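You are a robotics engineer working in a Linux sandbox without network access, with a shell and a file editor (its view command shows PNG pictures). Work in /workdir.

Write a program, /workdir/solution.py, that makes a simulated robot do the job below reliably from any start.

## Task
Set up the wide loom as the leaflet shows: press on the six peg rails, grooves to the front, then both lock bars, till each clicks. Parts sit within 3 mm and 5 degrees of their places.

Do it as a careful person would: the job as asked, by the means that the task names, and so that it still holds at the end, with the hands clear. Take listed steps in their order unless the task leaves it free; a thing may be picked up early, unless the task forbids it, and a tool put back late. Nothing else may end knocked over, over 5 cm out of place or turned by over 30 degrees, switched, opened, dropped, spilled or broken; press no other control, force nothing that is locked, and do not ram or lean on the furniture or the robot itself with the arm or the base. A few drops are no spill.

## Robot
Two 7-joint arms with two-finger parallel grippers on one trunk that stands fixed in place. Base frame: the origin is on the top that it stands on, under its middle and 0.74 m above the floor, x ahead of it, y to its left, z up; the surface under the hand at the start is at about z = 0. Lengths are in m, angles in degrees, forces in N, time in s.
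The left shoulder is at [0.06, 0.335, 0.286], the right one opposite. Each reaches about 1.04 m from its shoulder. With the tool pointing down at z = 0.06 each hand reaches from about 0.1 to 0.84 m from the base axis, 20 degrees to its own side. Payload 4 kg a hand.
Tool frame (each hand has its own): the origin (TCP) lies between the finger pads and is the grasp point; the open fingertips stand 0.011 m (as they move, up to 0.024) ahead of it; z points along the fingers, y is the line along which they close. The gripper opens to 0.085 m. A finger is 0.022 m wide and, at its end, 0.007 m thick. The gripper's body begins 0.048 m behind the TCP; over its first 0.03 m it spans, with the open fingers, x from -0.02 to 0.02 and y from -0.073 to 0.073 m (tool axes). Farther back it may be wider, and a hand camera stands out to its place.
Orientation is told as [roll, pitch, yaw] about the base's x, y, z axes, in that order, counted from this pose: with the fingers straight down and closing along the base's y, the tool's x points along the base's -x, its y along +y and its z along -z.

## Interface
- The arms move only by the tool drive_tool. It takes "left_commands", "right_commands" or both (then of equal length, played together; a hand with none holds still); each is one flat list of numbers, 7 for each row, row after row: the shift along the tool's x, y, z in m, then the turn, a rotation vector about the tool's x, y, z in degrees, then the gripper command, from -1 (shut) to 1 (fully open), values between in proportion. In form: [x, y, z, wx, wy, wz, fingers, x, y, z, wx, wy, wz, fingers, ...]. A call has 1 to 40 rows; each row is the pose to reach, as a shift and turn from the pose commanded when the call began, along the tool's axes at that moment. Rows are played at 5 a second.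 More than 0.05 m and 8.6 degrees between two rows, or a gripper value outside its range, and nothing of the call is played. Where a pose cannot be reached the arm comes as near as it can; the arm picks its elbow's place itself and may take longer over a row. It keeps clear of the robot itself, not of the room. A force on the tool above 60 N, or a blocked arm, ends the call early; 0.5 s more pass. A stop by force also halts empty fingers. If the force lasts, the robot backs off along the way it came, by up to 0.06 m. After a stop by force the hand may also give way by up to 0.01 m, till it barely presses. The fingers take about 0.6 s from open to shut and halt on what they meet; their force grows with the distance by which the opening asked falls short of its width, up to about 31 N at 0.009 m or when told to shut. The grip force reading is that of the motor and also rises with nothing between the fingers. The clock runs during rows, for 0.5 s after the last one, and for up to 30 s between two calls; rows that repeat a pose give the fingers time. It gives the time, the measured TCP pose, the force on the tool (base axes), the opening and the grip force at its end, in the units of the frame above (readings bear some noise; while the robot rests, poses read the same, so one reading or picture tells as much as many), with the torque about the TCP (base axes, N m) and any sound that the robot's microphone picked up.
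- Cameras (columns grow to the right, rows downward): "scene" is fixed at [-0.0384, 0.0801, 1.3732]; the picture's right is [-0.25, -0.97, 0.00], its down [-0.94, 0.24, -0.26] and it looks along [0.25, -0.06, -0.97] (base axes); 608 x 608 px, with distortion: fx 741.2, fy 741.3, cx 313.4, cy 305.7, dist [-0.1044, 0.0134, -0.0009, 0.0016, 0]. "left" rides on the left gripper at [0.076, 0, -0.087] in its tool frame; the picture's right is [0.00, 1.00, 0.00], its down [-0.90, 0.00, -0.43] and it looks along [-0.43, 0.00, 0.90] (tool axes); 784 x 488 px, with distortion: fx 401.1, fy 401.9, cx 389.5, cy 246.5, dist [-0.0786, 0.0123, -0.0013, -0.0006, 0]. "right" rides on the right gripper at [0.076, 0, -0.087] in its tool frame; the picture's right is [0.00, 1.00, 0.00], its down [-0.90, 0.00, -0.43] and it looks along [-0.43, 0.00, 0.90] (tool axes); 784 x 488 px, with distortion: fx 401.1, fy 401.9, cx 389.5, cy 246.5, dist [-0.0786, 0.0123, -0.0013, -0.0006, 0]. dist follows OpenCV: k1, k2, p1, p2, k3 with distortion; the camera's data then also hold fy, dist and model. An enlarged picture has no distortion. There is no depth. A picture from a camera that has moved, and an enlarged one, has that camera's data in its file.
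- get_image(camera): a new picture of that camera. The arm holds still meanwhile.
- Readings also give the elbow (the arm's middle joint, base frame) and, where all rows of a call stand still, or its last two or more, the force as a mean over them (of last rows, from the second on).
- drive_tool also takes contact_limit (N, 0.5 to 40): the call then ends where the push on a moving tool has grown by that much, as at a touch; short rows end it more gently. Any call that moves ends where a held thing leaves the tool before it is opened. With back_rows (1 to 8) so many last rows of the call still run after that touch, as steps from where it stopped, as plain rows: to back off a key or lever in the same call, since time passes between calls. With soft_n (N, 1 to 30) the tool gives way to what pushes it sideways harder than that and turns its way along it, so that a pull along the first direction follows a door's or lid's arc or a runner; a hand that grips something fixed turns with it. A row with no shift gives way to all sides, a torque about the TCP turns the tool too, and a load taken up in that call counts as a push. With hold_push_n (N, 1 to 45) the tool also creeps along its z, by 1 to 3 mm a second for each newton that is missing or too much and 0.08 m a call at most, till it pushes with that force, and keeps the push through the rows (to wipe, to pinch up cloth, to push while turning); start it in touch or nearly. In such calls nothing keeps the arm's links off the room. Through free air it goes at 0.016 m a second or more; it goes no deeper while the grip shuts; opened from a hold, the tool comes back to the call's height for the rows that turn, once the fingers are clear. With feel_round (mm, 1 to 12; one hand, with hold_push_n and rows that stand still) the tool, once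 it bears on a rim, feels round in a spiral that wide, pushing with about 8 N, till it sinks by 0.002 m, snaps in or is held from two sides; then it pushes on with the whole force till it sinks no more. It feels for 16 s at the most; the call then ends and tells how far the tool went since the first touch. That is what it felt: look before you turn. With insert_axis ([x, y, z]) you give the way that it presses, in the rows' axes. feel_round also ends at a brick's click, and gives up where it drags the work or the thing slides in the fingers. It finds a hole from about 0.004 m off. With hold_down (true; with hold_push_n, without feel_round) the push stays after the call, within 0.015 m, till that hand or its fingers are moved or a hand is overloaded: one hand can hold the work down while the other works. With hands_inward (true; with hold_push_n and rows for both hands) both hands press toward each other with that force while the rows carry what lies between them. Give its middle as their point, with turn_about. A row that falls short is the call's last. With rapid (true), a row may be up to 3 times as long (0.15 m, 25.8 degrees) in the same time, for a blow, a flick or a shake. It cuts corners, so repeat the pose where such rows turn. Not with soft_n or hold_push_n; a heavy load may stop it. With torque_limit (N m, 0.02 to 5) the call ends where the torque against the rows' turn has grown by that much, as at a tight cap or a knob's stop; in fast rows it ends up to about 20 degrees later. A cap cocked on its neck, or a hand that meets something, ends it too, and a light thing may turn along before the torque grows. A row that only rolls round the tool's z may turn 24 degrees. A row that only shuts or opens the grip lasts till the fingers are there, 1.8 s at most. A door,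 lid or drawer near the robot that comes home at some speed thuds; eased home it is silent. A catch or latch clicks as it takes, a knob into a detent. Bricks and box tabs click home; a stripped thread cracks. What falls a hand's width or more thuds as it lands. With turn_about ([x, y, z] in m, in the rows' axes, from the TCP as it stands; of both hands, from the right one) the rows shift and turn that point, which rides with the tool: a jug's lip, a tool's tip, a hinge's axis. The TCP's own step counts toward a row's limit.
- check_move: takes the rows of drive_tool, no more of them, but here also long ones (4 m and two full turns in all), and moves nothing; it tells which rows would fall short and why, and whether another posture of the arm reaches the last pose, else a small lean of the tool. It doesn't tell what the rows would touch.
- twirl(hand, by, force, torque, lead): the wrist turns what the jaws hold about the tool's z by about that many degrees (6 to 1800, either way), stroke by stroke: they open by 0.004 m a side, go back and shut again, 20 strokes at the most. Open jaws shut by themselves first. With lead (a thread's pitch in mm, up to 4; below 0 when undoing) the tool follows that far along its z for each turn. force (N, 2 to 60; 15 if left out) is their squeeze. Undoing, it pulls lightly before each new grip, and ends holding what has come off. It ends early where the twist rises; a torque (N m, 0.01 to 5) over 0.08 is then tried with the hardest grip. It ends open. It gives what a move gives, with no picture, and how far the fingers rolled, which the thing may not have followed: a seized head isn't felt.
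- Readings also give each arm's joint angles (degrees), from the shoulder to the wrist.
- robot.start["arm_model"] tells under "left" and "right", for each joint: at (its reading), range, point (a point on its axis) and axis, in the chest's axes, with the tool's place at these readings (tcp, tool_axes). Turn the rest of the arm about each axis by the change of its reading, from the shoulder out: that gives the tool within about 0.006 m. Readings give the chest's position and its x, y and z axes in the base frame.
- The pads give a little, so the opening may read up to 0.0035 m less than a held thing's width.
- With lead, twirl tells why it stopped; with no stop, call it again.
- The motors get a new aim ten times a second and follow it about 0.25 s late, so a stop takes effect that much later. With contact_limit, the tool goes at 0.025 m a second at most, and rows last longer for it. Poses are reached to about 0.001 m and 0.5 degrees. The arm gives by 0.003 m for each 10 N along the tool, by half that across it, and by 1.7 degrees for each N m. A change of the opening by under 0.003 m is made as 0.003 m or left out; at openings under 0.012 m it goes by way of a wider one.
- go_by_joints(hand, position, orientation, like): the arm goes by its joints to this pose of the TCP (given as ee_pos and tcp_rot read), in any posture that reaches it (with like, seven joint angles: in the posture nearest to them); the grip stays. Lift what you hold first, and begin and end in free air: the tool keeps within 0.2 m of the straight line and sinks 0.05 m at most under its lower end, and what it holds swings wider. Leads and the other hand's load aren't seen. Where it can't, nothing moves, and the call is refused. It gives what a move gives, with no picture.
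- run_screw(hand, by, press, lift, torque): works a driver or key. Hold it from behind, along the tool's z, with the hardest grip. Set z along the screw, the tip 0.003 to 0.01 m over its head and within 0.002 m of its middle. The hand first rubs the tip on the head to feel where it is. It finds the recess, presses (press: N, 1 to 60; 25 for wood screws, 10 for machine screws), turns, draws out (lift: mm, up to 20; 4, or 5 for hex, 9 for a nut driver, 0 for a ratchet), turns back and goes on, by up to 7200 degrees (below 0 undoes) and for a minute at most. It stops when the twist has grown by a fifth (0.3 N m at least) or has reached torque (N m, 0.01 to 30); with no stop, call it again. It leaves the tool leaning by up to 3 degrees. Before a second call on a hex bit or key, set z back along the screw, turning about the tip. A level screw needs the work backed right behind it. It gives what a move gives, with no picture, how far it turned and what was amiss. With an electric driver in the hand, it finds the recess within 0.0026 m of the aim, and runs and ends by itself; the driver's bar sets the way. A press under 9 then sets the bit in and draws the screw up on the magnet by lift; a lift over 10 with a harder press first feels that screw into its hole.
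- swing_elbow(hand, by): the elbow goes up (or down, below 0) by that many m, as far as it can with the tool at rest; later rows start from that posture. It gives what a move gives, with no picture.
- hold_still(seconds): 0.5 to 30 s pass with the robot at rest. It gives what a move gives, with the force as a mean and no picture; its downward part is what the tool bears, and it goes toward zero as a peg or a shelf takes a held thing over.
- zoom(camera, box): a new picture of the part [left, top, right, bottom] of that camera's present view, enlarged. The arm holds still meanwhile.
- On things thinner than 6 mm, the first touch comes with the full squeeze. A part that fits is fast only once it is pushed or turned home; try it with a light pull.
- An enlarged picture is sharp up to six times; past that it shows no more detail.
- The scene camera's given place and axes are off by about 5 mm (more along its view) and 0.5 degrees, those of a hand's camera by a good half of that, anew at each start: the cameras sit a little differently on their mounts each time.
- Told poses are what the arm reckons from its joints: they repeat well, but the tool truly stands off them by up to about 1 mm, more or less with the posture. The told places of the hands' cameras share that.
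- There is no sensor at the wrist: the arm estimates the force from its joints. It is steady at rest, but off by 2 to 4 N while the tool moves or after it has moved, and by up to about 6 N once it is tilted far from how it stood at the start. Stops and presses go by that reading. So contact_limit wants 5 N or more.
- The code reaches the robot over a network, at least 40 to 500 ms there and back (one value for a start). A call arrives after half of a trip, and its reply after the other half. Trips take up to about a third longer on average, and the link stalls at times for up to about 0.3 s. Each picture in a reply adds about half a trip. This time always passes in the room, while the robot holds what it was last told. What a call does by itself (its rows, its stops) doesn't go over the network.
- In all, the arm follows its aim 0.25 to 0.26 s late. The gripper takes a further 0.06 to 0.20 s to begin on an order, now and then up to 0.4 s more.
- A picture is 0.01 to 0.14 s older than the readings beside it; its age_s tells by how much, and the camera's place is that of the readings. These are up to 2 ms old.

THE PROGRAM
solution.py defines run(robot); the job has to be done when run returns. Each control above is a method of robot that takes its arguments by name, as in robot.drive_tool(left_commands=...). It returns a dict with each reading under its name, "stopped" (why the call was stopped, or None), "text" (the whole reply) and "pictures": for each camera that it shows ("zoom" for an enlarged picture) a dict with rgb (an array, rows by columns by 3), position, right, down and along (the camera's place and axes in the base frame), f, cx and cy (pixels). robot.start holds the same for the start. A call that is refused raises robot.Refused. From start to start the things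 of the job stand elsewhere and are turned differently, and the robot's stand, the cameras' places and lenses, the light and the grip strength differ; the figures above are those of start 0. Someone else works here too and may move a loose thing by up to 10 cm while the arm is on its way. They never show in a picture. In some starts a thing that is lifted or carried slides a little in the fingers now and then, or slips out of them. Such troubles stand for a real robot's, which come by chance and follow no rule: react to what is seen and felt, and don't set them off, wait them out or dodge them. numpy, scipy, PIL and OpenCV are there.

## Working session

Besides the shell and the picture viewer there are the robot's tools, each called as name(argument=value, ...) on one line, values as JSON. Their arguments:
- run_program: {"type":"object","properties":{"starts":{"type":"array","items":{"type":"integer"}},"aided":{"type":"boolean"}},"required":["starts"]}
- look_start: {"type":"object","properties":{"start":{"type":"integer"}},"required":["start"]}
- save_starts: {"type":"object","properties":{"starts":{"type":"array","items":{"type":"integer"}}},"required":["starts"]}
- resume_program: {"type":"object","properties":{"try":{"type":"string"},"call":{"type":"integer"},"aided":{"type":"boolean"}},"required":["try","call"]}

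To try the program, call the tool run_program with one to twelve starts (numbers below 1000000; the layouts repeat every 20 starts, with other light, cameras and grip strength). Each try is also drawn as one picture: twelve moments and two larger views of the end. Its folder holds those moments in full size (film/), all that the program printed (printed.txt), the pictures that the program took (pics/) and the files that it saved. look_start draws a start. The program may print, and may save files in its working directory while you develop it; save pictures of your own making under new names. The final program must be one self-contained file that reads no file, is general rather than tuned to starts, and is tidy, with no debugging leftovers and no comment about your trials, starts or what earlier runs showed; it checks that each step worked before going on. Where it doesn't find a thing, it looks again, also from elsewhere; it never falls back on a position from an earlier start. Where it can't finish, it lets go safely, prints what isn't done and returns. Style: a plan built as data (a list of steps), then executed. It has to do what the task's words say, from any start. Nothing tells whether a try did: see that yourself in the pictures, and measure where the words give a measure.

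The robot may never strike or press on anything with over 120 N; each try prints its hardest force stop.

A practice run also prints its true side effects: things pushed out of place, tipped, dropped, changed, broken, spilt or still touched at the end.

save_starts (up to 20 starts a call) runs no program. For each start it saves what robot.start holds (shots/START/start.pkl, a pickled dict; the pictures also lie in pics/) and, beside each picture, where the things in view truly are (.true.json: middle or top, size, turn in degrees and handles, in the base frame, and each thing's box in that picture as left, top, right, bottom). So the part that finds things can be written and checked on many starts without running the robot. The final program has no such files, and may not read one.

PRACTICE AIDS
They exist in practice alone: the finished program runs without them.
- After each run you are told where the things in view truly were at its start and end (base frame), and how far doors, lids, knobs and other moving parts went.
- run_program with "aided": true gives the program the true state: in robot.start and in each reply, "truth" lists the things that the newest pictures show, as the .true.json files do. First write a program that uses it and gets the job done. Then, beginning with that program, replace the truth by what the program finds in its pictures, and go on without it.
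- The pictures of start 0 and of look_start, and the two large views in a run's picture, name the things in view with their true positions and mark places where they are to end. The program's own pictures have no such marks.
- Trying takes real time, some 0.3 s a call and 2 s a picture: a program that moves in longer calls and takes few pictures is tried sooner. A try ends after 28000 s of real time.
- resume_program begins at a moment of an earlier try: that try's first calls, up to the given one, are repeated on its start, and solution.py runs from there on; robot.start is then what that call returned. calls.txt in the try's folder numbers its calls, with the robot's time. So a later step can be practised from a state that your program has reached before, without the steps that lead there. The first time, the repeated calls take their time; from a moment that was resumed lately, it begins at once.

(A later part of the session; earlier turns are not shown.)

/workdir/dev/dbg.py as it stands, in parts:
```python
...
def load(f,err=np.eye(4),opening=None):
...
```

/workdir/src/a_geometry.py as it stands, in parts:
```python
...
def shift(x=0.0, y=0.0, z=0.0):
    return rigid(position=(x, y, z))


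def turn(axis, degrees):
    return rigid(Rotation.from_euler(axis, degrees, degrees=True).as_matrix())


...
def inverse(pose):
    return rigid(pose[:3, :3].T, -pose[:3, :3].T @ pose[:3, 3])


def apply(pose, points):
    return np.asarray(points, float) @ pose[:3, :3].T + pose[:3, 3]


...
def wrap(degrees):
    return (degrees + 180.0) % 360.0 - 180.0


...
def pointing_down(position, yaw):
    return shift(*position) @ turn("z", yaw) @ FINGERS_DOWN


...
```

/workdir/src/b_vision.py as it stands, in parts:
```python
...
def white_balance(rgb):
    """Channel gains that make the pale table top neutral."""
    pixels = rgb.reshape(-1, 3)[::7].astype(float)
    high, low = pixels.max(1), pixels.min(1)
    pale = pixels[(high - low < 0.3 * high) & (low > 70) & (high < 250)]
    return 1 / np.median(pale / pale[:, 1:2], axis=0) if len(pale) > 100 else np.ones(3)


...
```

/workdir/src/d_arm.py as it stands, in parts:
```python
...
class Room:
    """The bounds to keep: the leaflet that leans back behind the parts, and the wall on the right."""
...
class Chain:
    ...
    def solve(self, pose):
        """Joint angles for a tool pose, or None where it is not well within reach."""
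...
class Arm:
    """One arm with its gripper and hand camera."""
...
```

View /workdir/v/o.png

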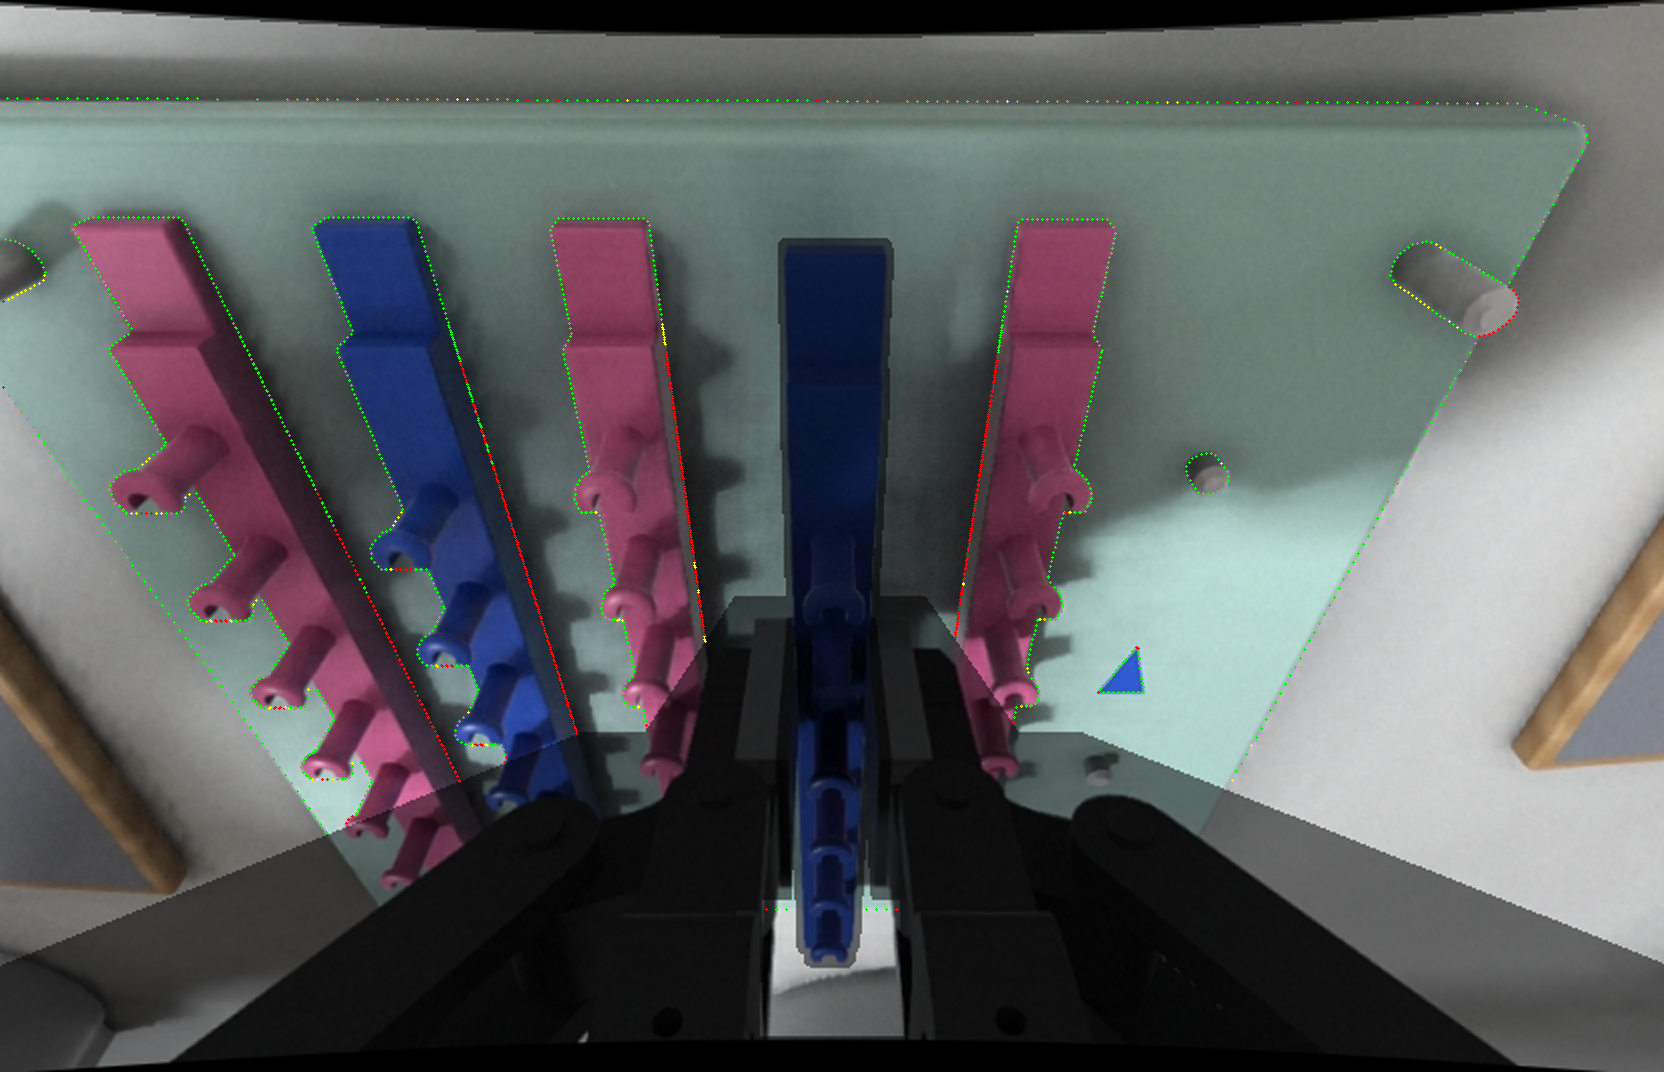

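View /workdir/v/o2.png

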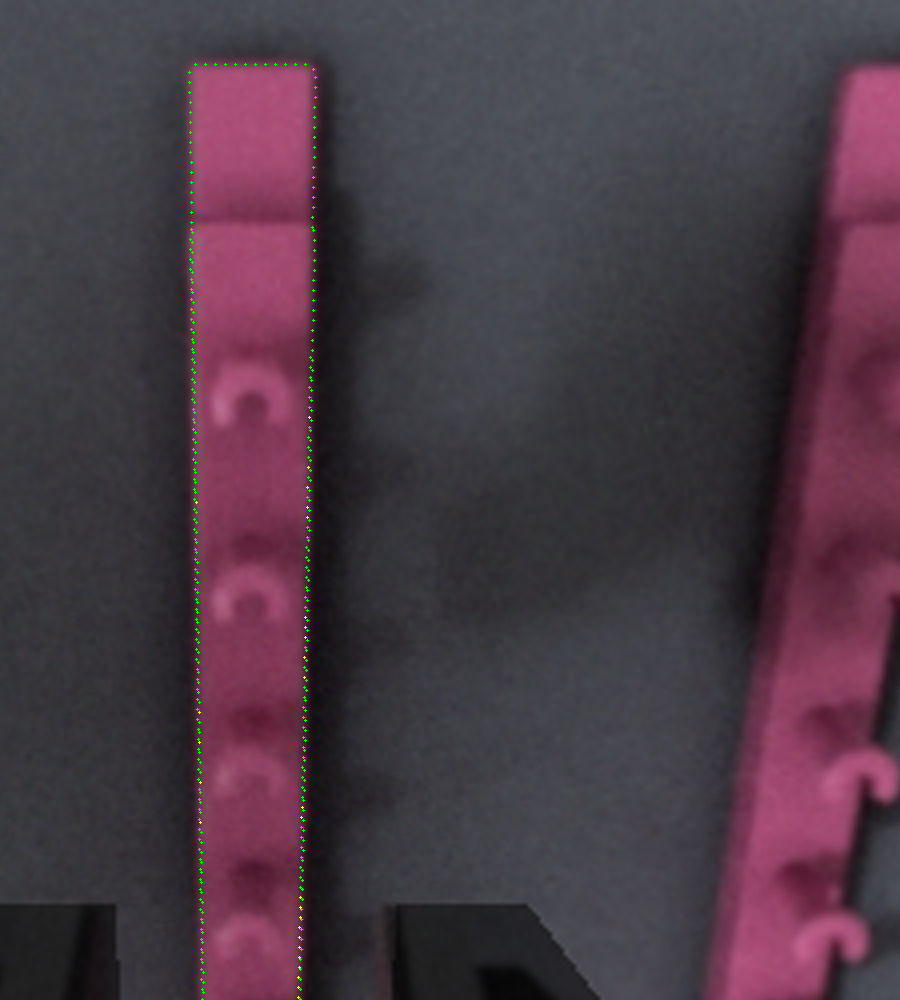

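```bash
cd /workdir && cat > dev/t4.py <<'EOF'
from dbg import *
import pickle
S=pickle.load(open('shots/1/start.pkl','rb'))
class R: start=S
a=Arm(R,'left',Room()); c=a.chain
print(c.limits.tolist(), c.shoulder, c.wrist)
print(np.linalg.norm(c.points[3]-c.points[1]), np.linalg.norm(c.points[5]-c.points[3]))
for z in (.033,.06,.093,.12,.16,.2,.24,.27):
    row=[]
    for r in (.18,.2,.22,.24,.26,.28,.3,.33,.36,.4):
        q=c.solve(pointing_down((c.shoulder[0]+r,c.shoulder[1],z),180)); row.append('   -' if q is None else '%4.0f'%q[1])
    print(z,*row)
for st in range(20):
    S=pickle.load(open(f'shots/{st}/start.pkl','rb'))
    T=json.load(open(f'shots/{st}/pics/000_scene.true.json'))['things']
    out=[]
    for b in T:
        if 'board' in b['name']:
            B=shift(*b['centre'])@turn('z',b['yaw'])
            for t in T:
                l=apply(inverse(B),t['centre'])
                if ('rail' in t['name'] or 'bar' in t['name']) and 'board' not in t['name'] and abs(l[0])<.13 and abs(l[1])<.15: out.append('%s(%.0f,%.0f,%.0f)'%(t['name'][:2],l[0]*1e3,l[1]*1e3,wrap(t['yaw']-b['yaw'])))
            out.append('| %s'%b['size'][:2])
    print(st,[round(float(x),3) for x in S['chest position']],*out)
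    if st%5==0:
      for cam in ('left','right'):
        p=S['pictures'][cam]; g=white_balance(p['rgb']); im=cv2.GaussianBlur((p['rgb']*g).astype(np.float32),(0,0),.7)
        r,gg,b=cv2.split(im); t=r+gg+b+30; R_=(r-gg)/t; B=(b-gg)/t; h=np.degrees(np.arctan2(B,R_))%360; ch=np.hypot(R_,B)
        m=(h>280)&(h<345)&(ch>.05)
        if m.sum()>100: print('   wood',np.percentile(h[m],[10,50,90]).round(),np.percentile(ch[m],[10,50,90]).round(3))
EOF
python3 dev/t4.py
```

```text
[[-175.0, 175.0], [-126.0, 126.0], [-175.0, 175.0], [2.0, 145.0], [-175.0, 175.0], [-117.0, 117.0], [-175.0, 175.0]] [0.06   0.33   0.2859] [-8.80539149e-05  1.16752886e-04 -3.09500385e-01]
0.4207736089632999 0.31439899809000665
0.033    -    -    -    -   31   32   33   35   37   39
0.06    -    -    -    -   26   27   28   30   33   36
0.093    -    -    -   17   19   21   22   25   28   32
0.12    -    -   10   12   14   16   18   21   24   28
0.16   -3   -0    2    5    8   10   13   16   20   24
0.2  -10   -6   -3   -0    3    6    8   12   16   21
0.24  -14  -11   -7   -4   -1    2    5    9   12   18
0.27  -17  -13  -10   -7   -3   -0    2    7   11   16
0 [-0.0, -0.0, 0.286] pi(12,-27,-9) pi(-66,-28,0) bl(65,-29,0) pu(0,105,0) | [0.22, 0.26] pi(65,-29,0) bl(-66,-27,0) bl(-1,-28,0) pu(0,105,0) | [0.22, 0.26]
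   wood [312. 315. 320.] [0.059 0.087 0.101]
   wood [312. 315. 319.] [0.058 0.085 0.101]
1 [0.0, -0.0, 0.286] pi(66,-28,0) bl(-65,-28,0) bl(0,-28,0) pu(-0,105,0) | [0.22, 0.26] pi(-0,-28,0) pi(-66,-28,0) bl(65,-29,0) pu(0,104,0) | [0.22, 0.26]
2 [-0.0, -0.0, 0.286] pi(1,-28,0) pi(-65,-29,0) bl(57,-41,-180) pu(-0,105,0) | [0.22, 0.26] pi(66,-28,0) bl(-65,-29,0) bl(1,-28,0) pu(1,105,0) | [0.22, 0.26]
3 [-0.0, 0.0, 0.286] pi(65,-28,0) bl(-65,-28,0) bl(0,-28,0) pu(1,105,0) | [0.22, 0.26] pi(0,-28,0) pi(-65,-28,0) bl(65,-28,0) pu(0,105,0) | [0.22, 0.26]
4 [0.0, 0.0, 0.286] pi(66,-27,0) bl(-64,-28,0) bl(14,-21,-13) pu(-0,105,0) | [0.22, 0.26] pi(0,-28,0) pi(-68,-42,-179) bl(66,-28,0) pu(-1,105,0) | [0.22, 0.26]
5 [0.0, -0.0, 0.286] pi(-0,-28,0) pi(-65,-28,0) bl(65,-29,0) pu(1,105,0) | [0.22, 0.26] pi(65,-27,0) bl(-65,-27,0) bl(1,-27,0) pu(1,106,0) | [0.22, 0.26]
   wood [285. 311. 318.] [0.063 0.097 0.169]
   wood [310. 315. 321.] [0.058 0.086 0.114]
6 [0.0, -0.0, 0.286] pi(-0,-28,0) pi(-65,-27,0) bl(65,-29,0) pu(1,104,0) | [0.22, 0.26] pi(65,-28,0) bl(-65,-27,0) bl(1,-28,0) pu(1,105,0) | [0.22, 0.26]
7 [0.0, 0.0, 0.286] pi(0,-28,0) pi(-65,-28,0) bl(65,-28,0) pu(0,105,0) | [0.22, 0.26] pi(66,-27,0) bl(-65,-28,0) bl(0,-28,0) pu(-0,105,0) | [0.22, 0.26]
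8 [0.0, 0.0, 0.286] pi(0,-28,0) pi(-65,-28,0) bl(66,-27,0) pu(-1,105,0) | [0.22, 0.26] pi(65,-28,0) bl(-65,-28,0) bl(-0,-28,0) pu(-1,105,0) | [0.22, 0.26]
9 [0.0, -0.0, 0.286] pi(0,-28,0) pi(-65,-29,0) bl(65,-28,0) pu(-0,105,0) | [0.22, 0.26] pi(66,-28,0) bl(-77,-25,50) bl(1,-28,0) pu(0,105,0) | [0.22, 0.26]
10 [0.0, -0.0, 0.286] pi(65,-28,0) bl(-65,-28,0) bl(-0,-28,0) pu(-0,105,0) | [0.22, 0.26] pi(-1,-28,0) pi(-66,-28,0) bl(64,-27,0) pu(-1,105,0) | [0.22, 0.26]
   wood [282. 289. 321.] [0.07  0.145 0.201]
   wood [313. 316. 321.] [0.056 0.077 0.111]
11 [-0.0, 0.0, 0.286] pi(-0,-27,0) pi(-66,-27,0) bl(65,-28,0) pu(1,106,0) | [0.22, 0.26] pi(65,-28,0) bl(-65,-29,0) bl(0,-28,0) pu(1,105,0) | [0.22, 0.26]
12 [-0.0, 0.0, 0.286] pi(1,-28,0) pi(-65,-29,0) bl(36,-28,2) pu(-0,105,0) | [0.22, 0.26] pi(46,-3,175) bl(0,-28,0) pu(-0,105,0) | [0.22, 0.26]
13 [-0.0, -0.0, 0.286] pi(66,-27,0) bl(-64,-28,0) bl(1,-28,0) pu(-0,105,0) | [0.22, 0.26] pi(0,-27,0) pi(-80,-30,-11) bl(65,-27,0) pu(1,105,0) | [0.22, 0.26]
14 [0.0, 0.0, 0.286] pi(-1,-28,0) pi(-66,-28,0) bl(64,-28,0) pu(-0,105,0) | [0.22, 0.26] pi(65,-28,0) bl(-65,-29,0) bl(0,-28,0) pu(0,105,0) | [0.22, 0.26]
15 [0.0, 0.0, 0.286] pi(65,-27,0) bl(-66,-28,0) bl(-0,-28,0) pu(-0,105,0) | [0.22, 0.26] pi(-0,-28,0) pi(-65,-28,0) bl(65,-28,0) pu(0,105,0) | [0.22, 0.26]
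   wood [283. 291. 322.] [0.069 0.144 0.206]
   wood [311. 317. 324.] [0.055 0.074 0.104]
16 [-0.0, -0.0, 0.286] pi(65,-29,0) bl(-65,-27,0) bl(0,-28,0) pu(0,105,0) | [0.22, 0.26] pi(-0,-27,0) pi(-65,-27,0) bl(64,-28,0) pu(0,105,0) | [0.22, 0.26]
17 [-0.0, 0.0, 0.286] pi(66,-28,0) bl(-64,-28,0) bl(1,-28,0) pu(1,105,0) | [0.22, 0.26] pi(-0,-28,0) pi(-65,-27,0) bl(65,-28,0) pu(0,105,0) | [0.22, 0.26]
18 [-0.0, -0.0, 0.286] pi(-0,-28,0) pi(-65,-28,0) bl(65,-27,0) pu(-1,105,0) | [0.22, 0.26] pi(65,-29,0) bl(-66,-27,0) bl(-1,-28,0) pu(0,105,0) | [0.22, 0.26]
19 [0.0, 0.0, 0.286] pi(1,-28,0) pi(-65,-41,24) bl(66,-28,0) pu(1,105,0) | [0.22, 0.26] pi(65,-28,0) bl(-65,-28,0) bl(-0,-28,0) pu(0,105,0) | [0.22, 0.26]
```

```bash
cd /workdir && wc -l src/*.py && cat src/a_geometry.py src/b_vision.py
```

```text
  201 src/a_geometry.py
  208 src/b_vision.py
  140 src/c_find.py
  205 src/d_arm.py
  112 src/e_plan.py
  522 src/f_job.py
 1388 total
"""Set up the wide loom: press three pink rails, three blue rails and two lock bars onto the plate.

Every part is located by fitting its known outline to the hand cameras' pictures.  Lengths are
in metres, except where a shape is given in millimetres.
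"""
import copy
import itertools
from dataclasses import dataclass

import cv2
import numpy as np
from scipy.ndimage import maximum_filter1d
from scipy.optimize import least_squares
from scipy.spatial.transform import Rotation

MM = 0.001
UP = np.array([0.0, 0.0, 1.0])


# ---------------------------------------------------------------- rigid motions

def rigid(rotation=np.eye(3), position=(0, 0, 0)):
    pose = np.eye(4)
    pose[:3, :3], pose[:3, 3] = rotation, position
    return pose


def shift(x=0.0, y=0.0, z=0.0):
    return rigid(position=(x, y, z))


def turn(axis, degrees):
    return rigid(Rotation.from_euler(axis, degrees, degrees=True).as_matrix())


def from_twist(twist):
    return rigid(Rotation.from_rotvec(twist[3:]).as_matrix(), twist[:3])


def to_twist(pose):
    return np.r_[pose[:3, 3], Rotation.from_matrix(pose[:3, :3]).as_rotvec()]


def inverse(pose):
    return rigid(pose[:3, :3].T, -pose[:3, :3].T @ pose[:3, 3])


def apply(pose, points):
    return np.asarray(points, float) @ pose[:3, :3].T + pose[:3, 3]


def heading(vector):
    return np.degrees(np.arctan2(vector[1], vector[0]))


def wrap(degrees):
    return (degrees + 180.0) % 360.0 - 180.0


def tilt(pose):
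    """Angle between a thing's own up and the vertical, in degrees."""
    return np.degrees(np.arccos(np.clip(pose[2, 2], -1, 1)))


def levelled(pose):
    """The level frame at a pose whose y keeps the pose's heading."""
    return shift(*pose[:3, 3]) @ turn("z", heading(pose[:3, 1]) - 90)


def spread(shifts_mm, turns_deg):
    """Expected error of a pose along and about the axes of its level frame."""
    return np.r_[np.multiply(shifts_mm, MM), np.radians(turns_deg)]


FINGERS_DOWN = turn("y", 180)


def pointing_down(position, yaw):
    return shift(*position) @ turn("z", yaw) @ FINGERS_DOWN


# ---------------------------------------------------------------- the kit
# Plate frame: on its top face, x to the right, y to the back (the way the printed arrows point).
# Part frame: under its middle, y along it, z up; a rail's grooves face -y.

@dataclass
class Solid:
    """A convex piece of a shape.  It hides pieces of the same or a lower layer."""
    colour: str
    corners: np.ndarray
    layer: int = 2
    weight: float = 1.0


def block(xs, ys, zs):
    return np.array(list(itertools.product(xs, ys, zs)), float) * MM


def bevelled(xs, ys, zs, bevel):
    x, y, z = ((low + bevel, high - bevel) for low, high in (xs, ys, zs))
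    return np.vstack([block(xs, y, z), block(x, ys, z), block(x, y, zs)])


def column(x, y, rings, arc=(0, 330), sides=12):
    """Corners of a round piece from its (radius, height) rings."""
    a = np.radians(np.linspace(*arc, sides))
    return np.vstack([np.c_[x + r * np.cos(a), y + r * np.sin(a), np.full(sides, z)]
                      for r, z in rings]) * MM


def moved(shape, pose):
    return [Solid(s.colour, apply(pose, s.corners), s.layer, s.weight) for s in shape]


def pieces(shape, pose):
    return [apply(pose, solid.corners) for solid in shape]


PLATE_TOP = 0.016
LEVELS = (0.0, 0.008, PLATE_TOP)    # table, parts boards, plate
STUDS = {"pink": (-50, 40), "blue": (-30, 50)}
LANES = [(-75 + 30 * i, ("pink", "blue")[i % 2]) for i in range(6)]
POSTS = [(x, y) for x in (-94, 94) for y in (-83, 83)]
PLATE_CORNERS = block((-110, 110), (-100, 100), (0,))
END_FOR_END = turn("z", 180)


@dataclass
class Kind:
    """One sort of part: how it looks, the room that it takes and where it is gripped."""
    shape: list
    hulls: list         # boxes round it, as corners
    length: float
    width: float
    height: float
    grip_width: float   # upright grip: width, height of the fingertips, places along it
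    grip_floor: float
    grip_places: tuple
    side_grips: list    # lengthwise grips for standing it up: (middle, width)
    hover: float        # height over its seat at which it clears the studs or posts
    has_front: bool


def rail_kind(colour, pegs):
    shape = [Solid(colour, bevelled((-6, 6), (-89, 89), (0, 4), 0.5)),
             Solid(colour, bevelled((-6, 6), (-75, 75), (0, 9), 0.5))]
    for y in pegs:
        for rings in ([(3.2, 9), (3.2, 23)], [(4, 20.9), (4, 22.5)]):
            shape.append(Solid(colour, column(0, y, rings, (-30, 210), 9)))
    hulls = [block((-6, 6), (-89, 89), (0, 9)), block((-4, 4), (pegs[0] - 4, pegs[-1] + 4), (9, 23))]
    side_grips = [(end * (pegs[-1] - span / 2) * MM, (span + 8) * MM) for span in (40, 20) for end in (-1, 1)]
    return Kind(shape, hulls, 0.178, 0.012, 0.023, 0.012, 0.0013, (0.018, 0.032, 0.004, 0.046),
                side_grips, 0.010, True)


def bar_kind():
    shape = [Solid("purple", bevelled((-7, 7), (-102, 102), (0, 11), 0.4), 3),
             Solid("purple", bevelled((-4.7, 4.7), (-20, 20), (9, 26.2), 1.4), 3)]
    hulls = [block((-7, 7), (-102, 102), (0, 11)), block((-5, 5), (-20, 20), (11, 26))]
    return Kind(shape, hulls, 0.204, 0.014, 0.026, 0.010, 0.0128, (0.017, 0.022), [(0.0, 0.040)], 0.019, False)


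def plate_shape():
    shape = [Solid("mint", bevelled((-109.8, 109.8), (-99.8, 99.8), (-16, 0), 1.8), 0, 0.4)]
    for x, colour in LANES:
        arrow = np.array([[x - 4.75, -5.9, 0], [x + 4.75, -5.9, 0], [x, 8.1, 0]]) * MM
        shape.append(Solid(colour, arrow, 1, 1.5))
        shape += [Solid("grey", column(x, y, [(2.65, 0), (2.65, 4), (1.7, 5)]), 1, 0.4)
                  for y in STUDS[colour]]
    return shape + [Solid("grey", column(x, y, [(3.1, 0), (3.1, 15.8), (2.1, 16.8)]), 1, 0.4) for x, y in POSTS]


KINDS = {"pink": rail_kind("pink", range(-60, 61, 20)), "blue": rail_kind("blue", range(-50, 51, 20)),
         "purple": bar_kind()}
PLATE = plate_shape()
PLATE_HULLS = [block((-110, 110), (-100, 100), (-16, 0))] + [
    block((x - 3, x + 3), (y - 3, y + 3), (0, 17)) for x, y in POSTS]


@dataclass(eq=False)
class Seat:
    """A part's place on the plate."""
    name: str
    colour: str
    pose: np.ndarray


@dataclass(eq=False)
class Part:
    """A loose part and where it was seen last."""
    colour: str
    pose: np.ndarray

    @property
    def kind(self):
        return KINDS[self.colour]


SEATS = [Seat(f"{colour} rail in lane {i + 1}", colour, shift(x=x * MM)) for i, (x, colour) in enumerate(LANES)]
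SEATS += [Seat(f"{end} lock bar", "purple", shift(0, y, 0.004) @ turn("z", 90))
          for end, y in (("front", -0.083), ("back", 0.083))]


# ---------------------------------------------------------------- pictures

# In the plane of redness and blueness: hue, chroma of the full colour, strictness about the hue.
TINTS = {"pink": (20, 0.16, 1.0), "purple": (60, 0.20, 1.0), "blue": (114, 0.22, 0.75), "mint": (196, 0.05, 0.4)}


def fingertip_reach(opening):
    """How far the fingertips stand ahead of the TCP."""
    return 0.024 - 0.013 * ((opening / 2 - 0.005) / 0.0375) ** 2


def white_balance(rgb):
    """Channel gains that make the pale table top neutral."""
    pixels = rgb.reshape(-1, 3)[::7].astype(float)
    high, low = pixels.max(1), pixels.min(1)
    pale = pixels[(high - low < 0.3 * high) & (low > 70) & (high < 250)]
    return 1 / np.median(pale / pale[:, 1:2], axis=0) if len(pale) > 100 else np.ones(3)


def lookup(image, pixels, how=cv2.INTER_NEAREST):
    image = image.view(np.uint8) if image.dtype == bool else image
    return cv2.remap(image, pixels[..., 0].astype(np.float32), pixels[..., 1].astype(np.float32), how)


class View:
    """An undistorted picture with its camera's pose, its colour masks and its usable area."""

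    def __init__(self, picture, gains, mount_error=np.eye(4)):
        left, _, right = np.linalg.svd(np.c_[picture["right"], picture["down"], picture["along"]])
        self.told = rigid(left @ right, picture["position"])
        self.pose = self.told @ mount_error
        border = 24
        height, width = picture["rgb"].shape[:2]
        self.focal = np.array([picture["f"], picture.get("fy", picture["f"])], float)
        self.centre = np.array([picture["cx"], picture["cy"]], float) + border
        raw, flat = ([[self.focal[0], 0, c[0]], [0, self.focal[1], c[1]], [0, 0, 1]]
                     for c in (self.centre - border, self.centre))
        us, vs = cv2.initUndistortRectifyMap(
            np.array(raw), np.array(picture.get("dist", np.zeros(5)), float), None, np.array(flat),
            (width + 2 * border, height + 2 * border), cv2.CV_32FC1)
        self.rgb = cv2.remap((picture["rgb"] * gains).astype(np.float32), us, vs, cv2.INTER_LINEAR)
        self.usable = (us > 1) & (us < width - 2) & (vs > 1) & (vs < height - 2)

        red, green, blue = cv2.split(cv2.GaussianBlur(self.rgb, (0, 0), 0.7))
        total = red + green + blue + 30
        redness, blueness = (red - green) / total, (blue - green) / total
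        self.strength = {}
        for colour, (hue, chroma, strictness) in TINTS.items():
            cos, sin = np.cos(np.radians(hue)), np.sin(np.radians(hue))
            along, across = cos * redness + sin * blueness, cos * blueness - sin * redness
            self.strength[colour] = np.clip((along - strictness * np.abs(across)) / chroma, 0, 1).astype(np.float32)
        self.strength["grey"] = np.clip(1 - 1.3 * self.strength["mint"] - self.strength["pink"]
                                        - self.strength["blue"] - self.strength["purple"], 0, 1)

    def mask(self, colour):
        return self.strength[colour] > 0.55

    def project(self, points):
        """Pixels and depths of points given in the base frame."""
        local = apply(inverse(self.pose), points)
        depth = np.maximum(local[..., 2], 1e-3)
        return local[..., :2] / depth[..., None] * self.focal + self.centre, depth

    def on_level(self, pixels, height):
        """Where the rays through some pixels meet a level plane."""
        rays = np.c_[(pixels - self.centre) / self.focal, np.ones(len(pixels))] @ self.pose[:3, :3].T
        return self.pose[:3, 3] + rays * (height - self.pose[2, 3]) / np.minimum(rays[:, 2:], -1e-3)

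    def paint(self, pieces):
        """Mask of the area that some convex pieces (base frame) cover."""
        mask = np.zeros(self.usable.shape, np.uint8)
        for corners in pieces:
            pixels, depth = self.project(corners)
            if depth.min() > 0.01:
                hull = cv2.convexHull(np.round(pixels * 8).astype(np.int32))
                cv2.fillConvexPoly(mask, hull, 1, shift=3)
        return mask > 0

    def without(self, pieces, margin=2):
        """The same view with the area of some convex pieces left out."""
        rest, kernel = copy.copy(self), np.ones((2 * margin + 1,) * 2, np.uint8)
        rest.usable = self.usable & (cv2.dilate(self.paint(pieces).view(np.uint8), kernel) == 0)
        return rest

    def without_fingers(self, tool, opening):
        tip, inner = fingertip_reach(opening) / MM, opening / 2 / MM
        pieces = []
        for side in (-1, 1):
            def section(half_width, near, far, z):
                return block((-half_width, half_width), (side * near, side * far), (z,))
            knuckle = section(15, inner + 4, inner + 23, tip - 38)
            pieces += [np.vstack([section(11.5, inner, inner + 9, tip + 0.5),
                                  section(11.5, inner, inner + 18, tip - 38)]),
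                       np.vstack([knuckle, section(20, 8, 74, -55)])]
        return self.without([apply(tool, piece) for piece in pieces])


# ---------------------------------------------------------------- fitting a shape to pictures

def outline(view, shape, pose, gap=2.5):
    """Visible points of a shape's outline: own-frame place, pixel, outward normal and solid."""
    hulls, found = [], []
    for index, solid in enumerate(shape):
        pixels, depth = view.project(apply(pose, solid.corners))
        if depth.min() < 0.02:
            continue
        first = cv2.convexHull(pixels.astype(np.float32), returnPoints=False).ravel()
        second = np.roll(first, -1)
        side = pixels[second] - pixels[first]
        length = np.linalg.norm(side, axis=1) + 1e-9
        normal = np.c_[side[:, 1], -side[:, 0]] / length[:, None]
        hulls.append((index, normal, (normal * pixels[first]).sum(1)))
        ends = np.cumsum(length)
        along = np.arange(gap / 2, ends[-1], gap * (1 if solid.layer else 2))
        edge = np.searchsorted(ends, along)
        a, b = first[edge], second[edge]
        share = 1 - (ends[edge] - along) / length[edge]
        in_space = share * depth[a] / (share * depth[a] + (1 - share) * depth[b])
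        found.append(np.c_[solid.corners[a] + in_space[:, None] * (solid.corners[b] - solid.corners[a]),
                           pixels[a] + share[:, None] * side[edge], normal[edge],
                           np.full(len(edge), index)])
    found = np.vstack(found + [np.zeros((0, 8))])
    found = found[((found[:, 3:5] > 0) & (found[:, 3:5] < view.usable.shape[::-1])).all(1)]
    if len(found):
        found = found[lookup(view.usable, found[None, :, 3:5])[0] > 0]
    owner = found[:, 7].astype(int)
    layers = np.array([solid.layer for solid in shape])
    seen = np.ones(len(found), bool)
    for index, normal, offset in hulls:
        below = (owner != index) & (layers[owner] <= layers[index])
        for out in (1.0, 3.0):
            seen &= ~(below & ((found[:, 3:5] + out * found[:, 5:7]) @ normal.T < offset + 0.5).all(1))
    return found[seen, :3], found[seen, 3:5], found[seen, 5:7], owner[seen]


def edge_offsets(view, pixels, normals, colours, reach):
    """Distance along each normal to the nearest place where the colour ends (nan if none)."""
    steps = np.arange(-reach - 3, reach + 3.01, 0.5)
    lines = pixels[:, None] + steps[None, :, None] * normals[:, None]
    strength = np.zeros(lines.shape[:2])
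    for colour in set(colours):
        strength[colours == colour] = lookup(view.strength[colour], lines[colours == colour], cv2.INTER_LINEAR)
    usable = lookup(view.usable, lines) > 0
    total = np.c_[np.zeros(len(lines)), np.cumsum(strength, 1)]
    k = np.arange(6, len(steps) - 6)
    before, after = (total[:, k + 1] - total[:, k - 3]) / 4, (total[:, k + 5] - total[:, k + 1]) / 4
    drop = before - after
    is_end = ((drop > 0.2) & (after < 0.6 * before) & (drop >= maximum_filter1d(drop, 7, axis=1))
              & usable[:, k - 6] & usable[:, k + 6])
    nearest = k[np.where(is_end, np.abs(steps[k]), 1e3).argmin(1)]
    rows = np.arange(len(lines))[:, None]
    profile = lookup(view.rgb, lines[rows, nearest[:, None] + np.arange(-4, 6)], cv2.INTER_LINEAR)
    outer = profile[:, -2:].mean(1)
    contrast = profile[:, :2].mean(1) - outer
    cover = np.einsum("nkc,nc->nk", profile[:, 2:-2] - outer[:, None], contrast)
    cover = np.clip(cover / ((contrast ** 2).sum(1)[:, None] + 1), 0, 1)
    return np.where(is_end.any(1), steps[nearest] - 1.25 + 0.5 * cover.sum(1), np.nan)


def edge_terms(view, shape, pose, reach):
    """Edge offsets, their derivatives by a twist of the shape, and their weights."""
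    points, pixels, normals, owner = outline(view, shape, pose)
    if not len(points):
        return np.zeros(0), np.zeros((0, 6)), np.zeros(0)
    offsets = edge_offsets(view, pixels, normals, np.array([s.colour for s in shape])[owner], reach)
    relative = inverse(view.pose) @ pose
    local = apply(relative, points)
    slope = normals * view.focal / local[:, 2:]
    slope = np.c_[slope, -(slope * local[:, :2]).sum(1) / local[:, 2]] @ relative[:3, :3]
    return offsets, np.c_[slope, np.cross(points, slope)], np.array([s.weight for s in shape])[owner]


@dataclass
class Fit:
    pose: np.ndarray
    match: float    # share of the outline that lies on an edge of its colour, in the worst view
    misfit: float   # mean capped square of the edge offsets
    points: int

    def holds(self, match=0.6, points=80):
        return self.match >= match and self.points >= points


def fit(shape, views, guess, error, reaches=(10, 5, 3, 2)):
    """Move a shape from a guessed pose until its outline lies on the pictures' edges.

    A seventh unknown takes up how much the lens fattens or thins every outline.
    """
    to_level = np.eye(7)
    to_level[:3, :3] = to_level[3:6, 3:6] = (inverse(levelled(guess)) @ guess)[:3, :3]
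    stiffness = to_level.T @ np.diag(np.r_[error, 0.25] ** -2.0) @ to_level
    pose = guess
    for reach in reaches:
        offsets, slopes, weights = map(np.concatenate, zip(*(edge_terms(v, shape, pose, reach) for v in views)))
        hit = np.isfinite(offsets)
        offsets, slopes, weights = offsets[hit], np.c_[slopes[hit], np.ones(hit.sum())], weights[hit]
        away, step = np.r_[to_twist(inverse(guess) @ pose), 0], np.zeros(7)
        for scale in (reach, reach / 2, reach / 4, reach / 4):
            trust = weights ** 2 / (1 + ((offsets - slopes @ step) / scale) ** 2) / 2
            step = np.linalg.solve((slopes.T * trust) @ slopes + stiffness,
                                   (slopes.T * trust) @ offsets - stiffness @ away)
        pose = pose @ from_twist(step[:6])
    gaps = [np.abs(np.nan_to_num(edge_terms(view, shape, pose, 3)[0], nan=9.0)) for view in views]
    every = np.minimum(np.concatenate(gaps), 1.5)
    return Fit(pose, min([float(np.mean(g < 1.5)) for g in gaps if len(g) >= 30], default=0.0),
               float(np.mean(every ** 2)) if len(every) else np.inf, len(every))
```

```bash
cd /workdir && cat src/c_find.py
```

```text
# ---------------------------------------------------------------- finding things

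ON_LEVEL = spread([6, 6, 0.2], [0.15, 0.3, 4])
ANYHOW = spread([10, 10, 10], [4, 25, 5])
CELL = 0.002
TABLE_GRID = np.stack(np.meshgrid(np.arange(0.04, 0.60, CELL), np.arange(-0.66, 0.82, CELL), [PLATE_TOP],
                                  indexing="ij"), axis=-1)[:, :, 0]


def patches(view, mask, least_area):
    """Connected patches of a mask as points on the plate's level, largest first."""
    top_view = lookup(mask & view.usable, np.clip(view.project(TABLE_GRID)[0], -1, 9999))
    count, labels, stats, _ = cv2.connectedComponentsWithStats(top_view)
    areas = stats[:, cv2.CC_STAT_AREA] * CELL ** 2
    return [TABLE_GRID[labels == i][:, :2] for i in sorted(range(1, count), key=lambda i: -areas[i])
            if areas[i] >= least_area]


def strips(view, colour, known=()):
    """Straight, narrow stretches of a colour outside some known pieces: (middle, heading, length)."""
    explained = cv2.dilate(view.paint(known).view(np.uint8), np.ones((7, 7), np.uint8)) > 0
    joined = cv2.morphologyEx(view.mask(colour).view(np.uint8), cv2.MORPH_CLOSE, np.ones((3, 3), np.uint8)) > 0
    angles = np.radians(np.arange(0, 180, 2))
    normals = np.c_[-np.sin(angles), np.cos(angles)]
    found = []
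    for points in patches(view, joined & ~explained, 3e-4):
        for _ in range(3):
            if len(points) * CELL ** 2 < 3e-4:
                break
            across = (points - points.mean(0)) @ normals.T
            bins = np.arange(-0.2, 0.2, CELL)
            fill = np.array([np.convolve(np.histogram(a, bins)[0], [1, 2, 3, 3, 3, 2, 1], "same") for a in across.T])
            best, place = np.unravel_index(fill.argmax(), fill.shape)
            off = np.abs(across[:, best] - bins[place] - CELL / 2)
            core = points[off < 0.010]
            axis = np.linalg.svd(core - core.mean(0), full_matrices=False)[2][0]
            low, high = np.percentile((core - core.mean(0)) @ axis, [0.5, 99.5])
            if high - low > 0.04 and np.sum((off > 0.018) & (off < 0.028)) < 0.35 * len(core):
                found.append((np.r_[core.mean(0) + axis * (low + high) / 2, PLATE_TOP], heading(axis), high - low))
            points = points[off > 0.020]
    return found


def plausible(kind, pose):
    lowest = min(apply(pose, hull)[:, 2].min() for hull in kind.hulls)
    return -0.006 < lowest < 0.05 and abs(pose[2, 1]) < 0.5


def identify(view, colour, strip):
    """The best fit of a part, lying on any side, to a strip; None if no part explains it."""
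    kind = KINDS[colour]
    middle, angle, length = strip
    axis, spare = turn("z", angle)[:3, 0], (kind.length - length) / 2
    middles = [middle] if abs(spare) < 0.012 else [middle + spare * axis, middle - spare * axis]
    if spare < -0.005:
        middles.append(middle + (view.pose[:3, 3] - middle) * (1 - kind.length / length))
    best = None
    for rolls in ((0, 90, -90), (45, -45, 180, 135, -135)):
        for place, roll in itertools.product(middles, rolls):
            guess = shift(*place) @ turn("z", angle - 90) @ turn("y", roll) @ shift(z=-0.006)
            result = fit(kind.shape, [view], guess, ANYHOW, (14, 8, 5, 3, 2))
            if result.holds(0.6, 150) and plausible(kind, result.pose) and (best is None or result.misfit < best.misfit):
                best = result
        if best is not None and best.holds(0.88):
            break
    return best if best is not None and best.holds(0.72) else None


def settle(kind, views, pose):
    """The pose of a part, put flat on its support if that is how it rests."""
    frame = levelled(pose)
    up = (inverse(frame) @ pose)[:3, 2]
    roll = np.degrees(np.arctan2(up[0], up[2]))
    side = 90 * round(roll / 90)
    if abs(pose[2, 1]) < 0.025 and abs(roll - side) < 7 and abs(side) < 180:
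        for level in LEVELS:
            height = level + (kind.width / 2 if side else 0)
            if abs(pose[2, 3] - height) < 0.003:
                flat = shift(z=height - pose[2, 3]) @ frame @ turn("y", side)
                refined = levelled(fit(kind.shape, views, flat, ON_LEVEL, (5, 3, 2)).pose)
                return shift(z=height - refined[2, 3]) @ refined @ turn("y", side)
    return pose


def groove_evidence(kind, view, pose):
    """How much better a rail fits a view as posed than end for end (the pegs are cut open at the front)."""
    posed, other = (fit(kind.shape, [view], p, spread([2, 2, 1], [0.5, 3, 1]), (3, 2, 2))
                    for p in (pose, pose @ END_FOR_END))
    return (other.misfit - posed.misfit) * posed.points if posed.holds() or other.holds() else 0.0


def mint_patch(view):
    """Points of the plate's top in a view, or None."""
    found = patches(view, view.mask("mint"), 2e-4)
    if not found or sum(map(len, found)) * CELL ** 2 < 0.006:
        return None
    middle = found[0].mean(0)
    return np.vstack([p for p in found if np.linalg.norm(p.mean(0) - middle) < 0.13])


def find_plate(view, shape):
    """The best fit of the plate to a view, trying every turn at every corner of the mint patch."""
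    points = mint_patch(view)
    if points is None:
        return None
    corners = cv2.boxPoints(cv2.minAreaRect((points / MM).astype(np.float32))) * MM
    angle, middle = heading(corners[1] - corners[0]), corners.mean(0)
    guesses = []
    for quarter, corner in itertools.product(range(4), corners):
        frame = turn("z", angle + 90 * quarter)
        own = np.sign((corner - middle) @ frame[:2, :2]) * [0.11, 0.10]
        guess = shift(*(corner - frame[:2, :2] @ own), PLATE_TOP) @ frame
        if all(np.abs(guess - other).max() > 0.006 for other in guesses):
            guesses.append(guess)
    best = min((fit(shape, [view], guess, spread([10, 10, 5], [0.5, 0.5, 4]), (20, 12, 6, 3, 2)) for guess in guesses),
               key=lambda result: result.misfit)
    return best if best.holds(0.6, 150) else None


def solve_mount(sightings):
    """A hand camera's mounting error from (told camera pose, plate in the camera's frame) pairs.

    Returns the error, the plate's pose and the largest disagreement between the sightings.
    """
    first = levelled(sightings[0][0] @ sightings[0][1])
    first[2, 3] = PLATE_TOP

    def unpack(x):
        return from_twist(x[:6]), first @ shift(x[6], x[7]) @ turn("z", np.degrees(x[8]))

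    def gaps(x):
        mount, plate = unpack(x)
        return np.concatenate([apply(told @ mount @ seen, PLATE_CORNERS) - apply(plate, PLATE_CORNERS)
                               for told, seen in sightings]).ravel()

    prior = spread([4, 4, 4], [0.5, 0.5, 0.5])
    x = least_squares(lambda x: np.r_[gaps(x) / 0.0005, x[:6] / prior], np.zeros(9), x_scale=0.001).x
    return *unpack(x), np.abs(gaps(x)).max()
```

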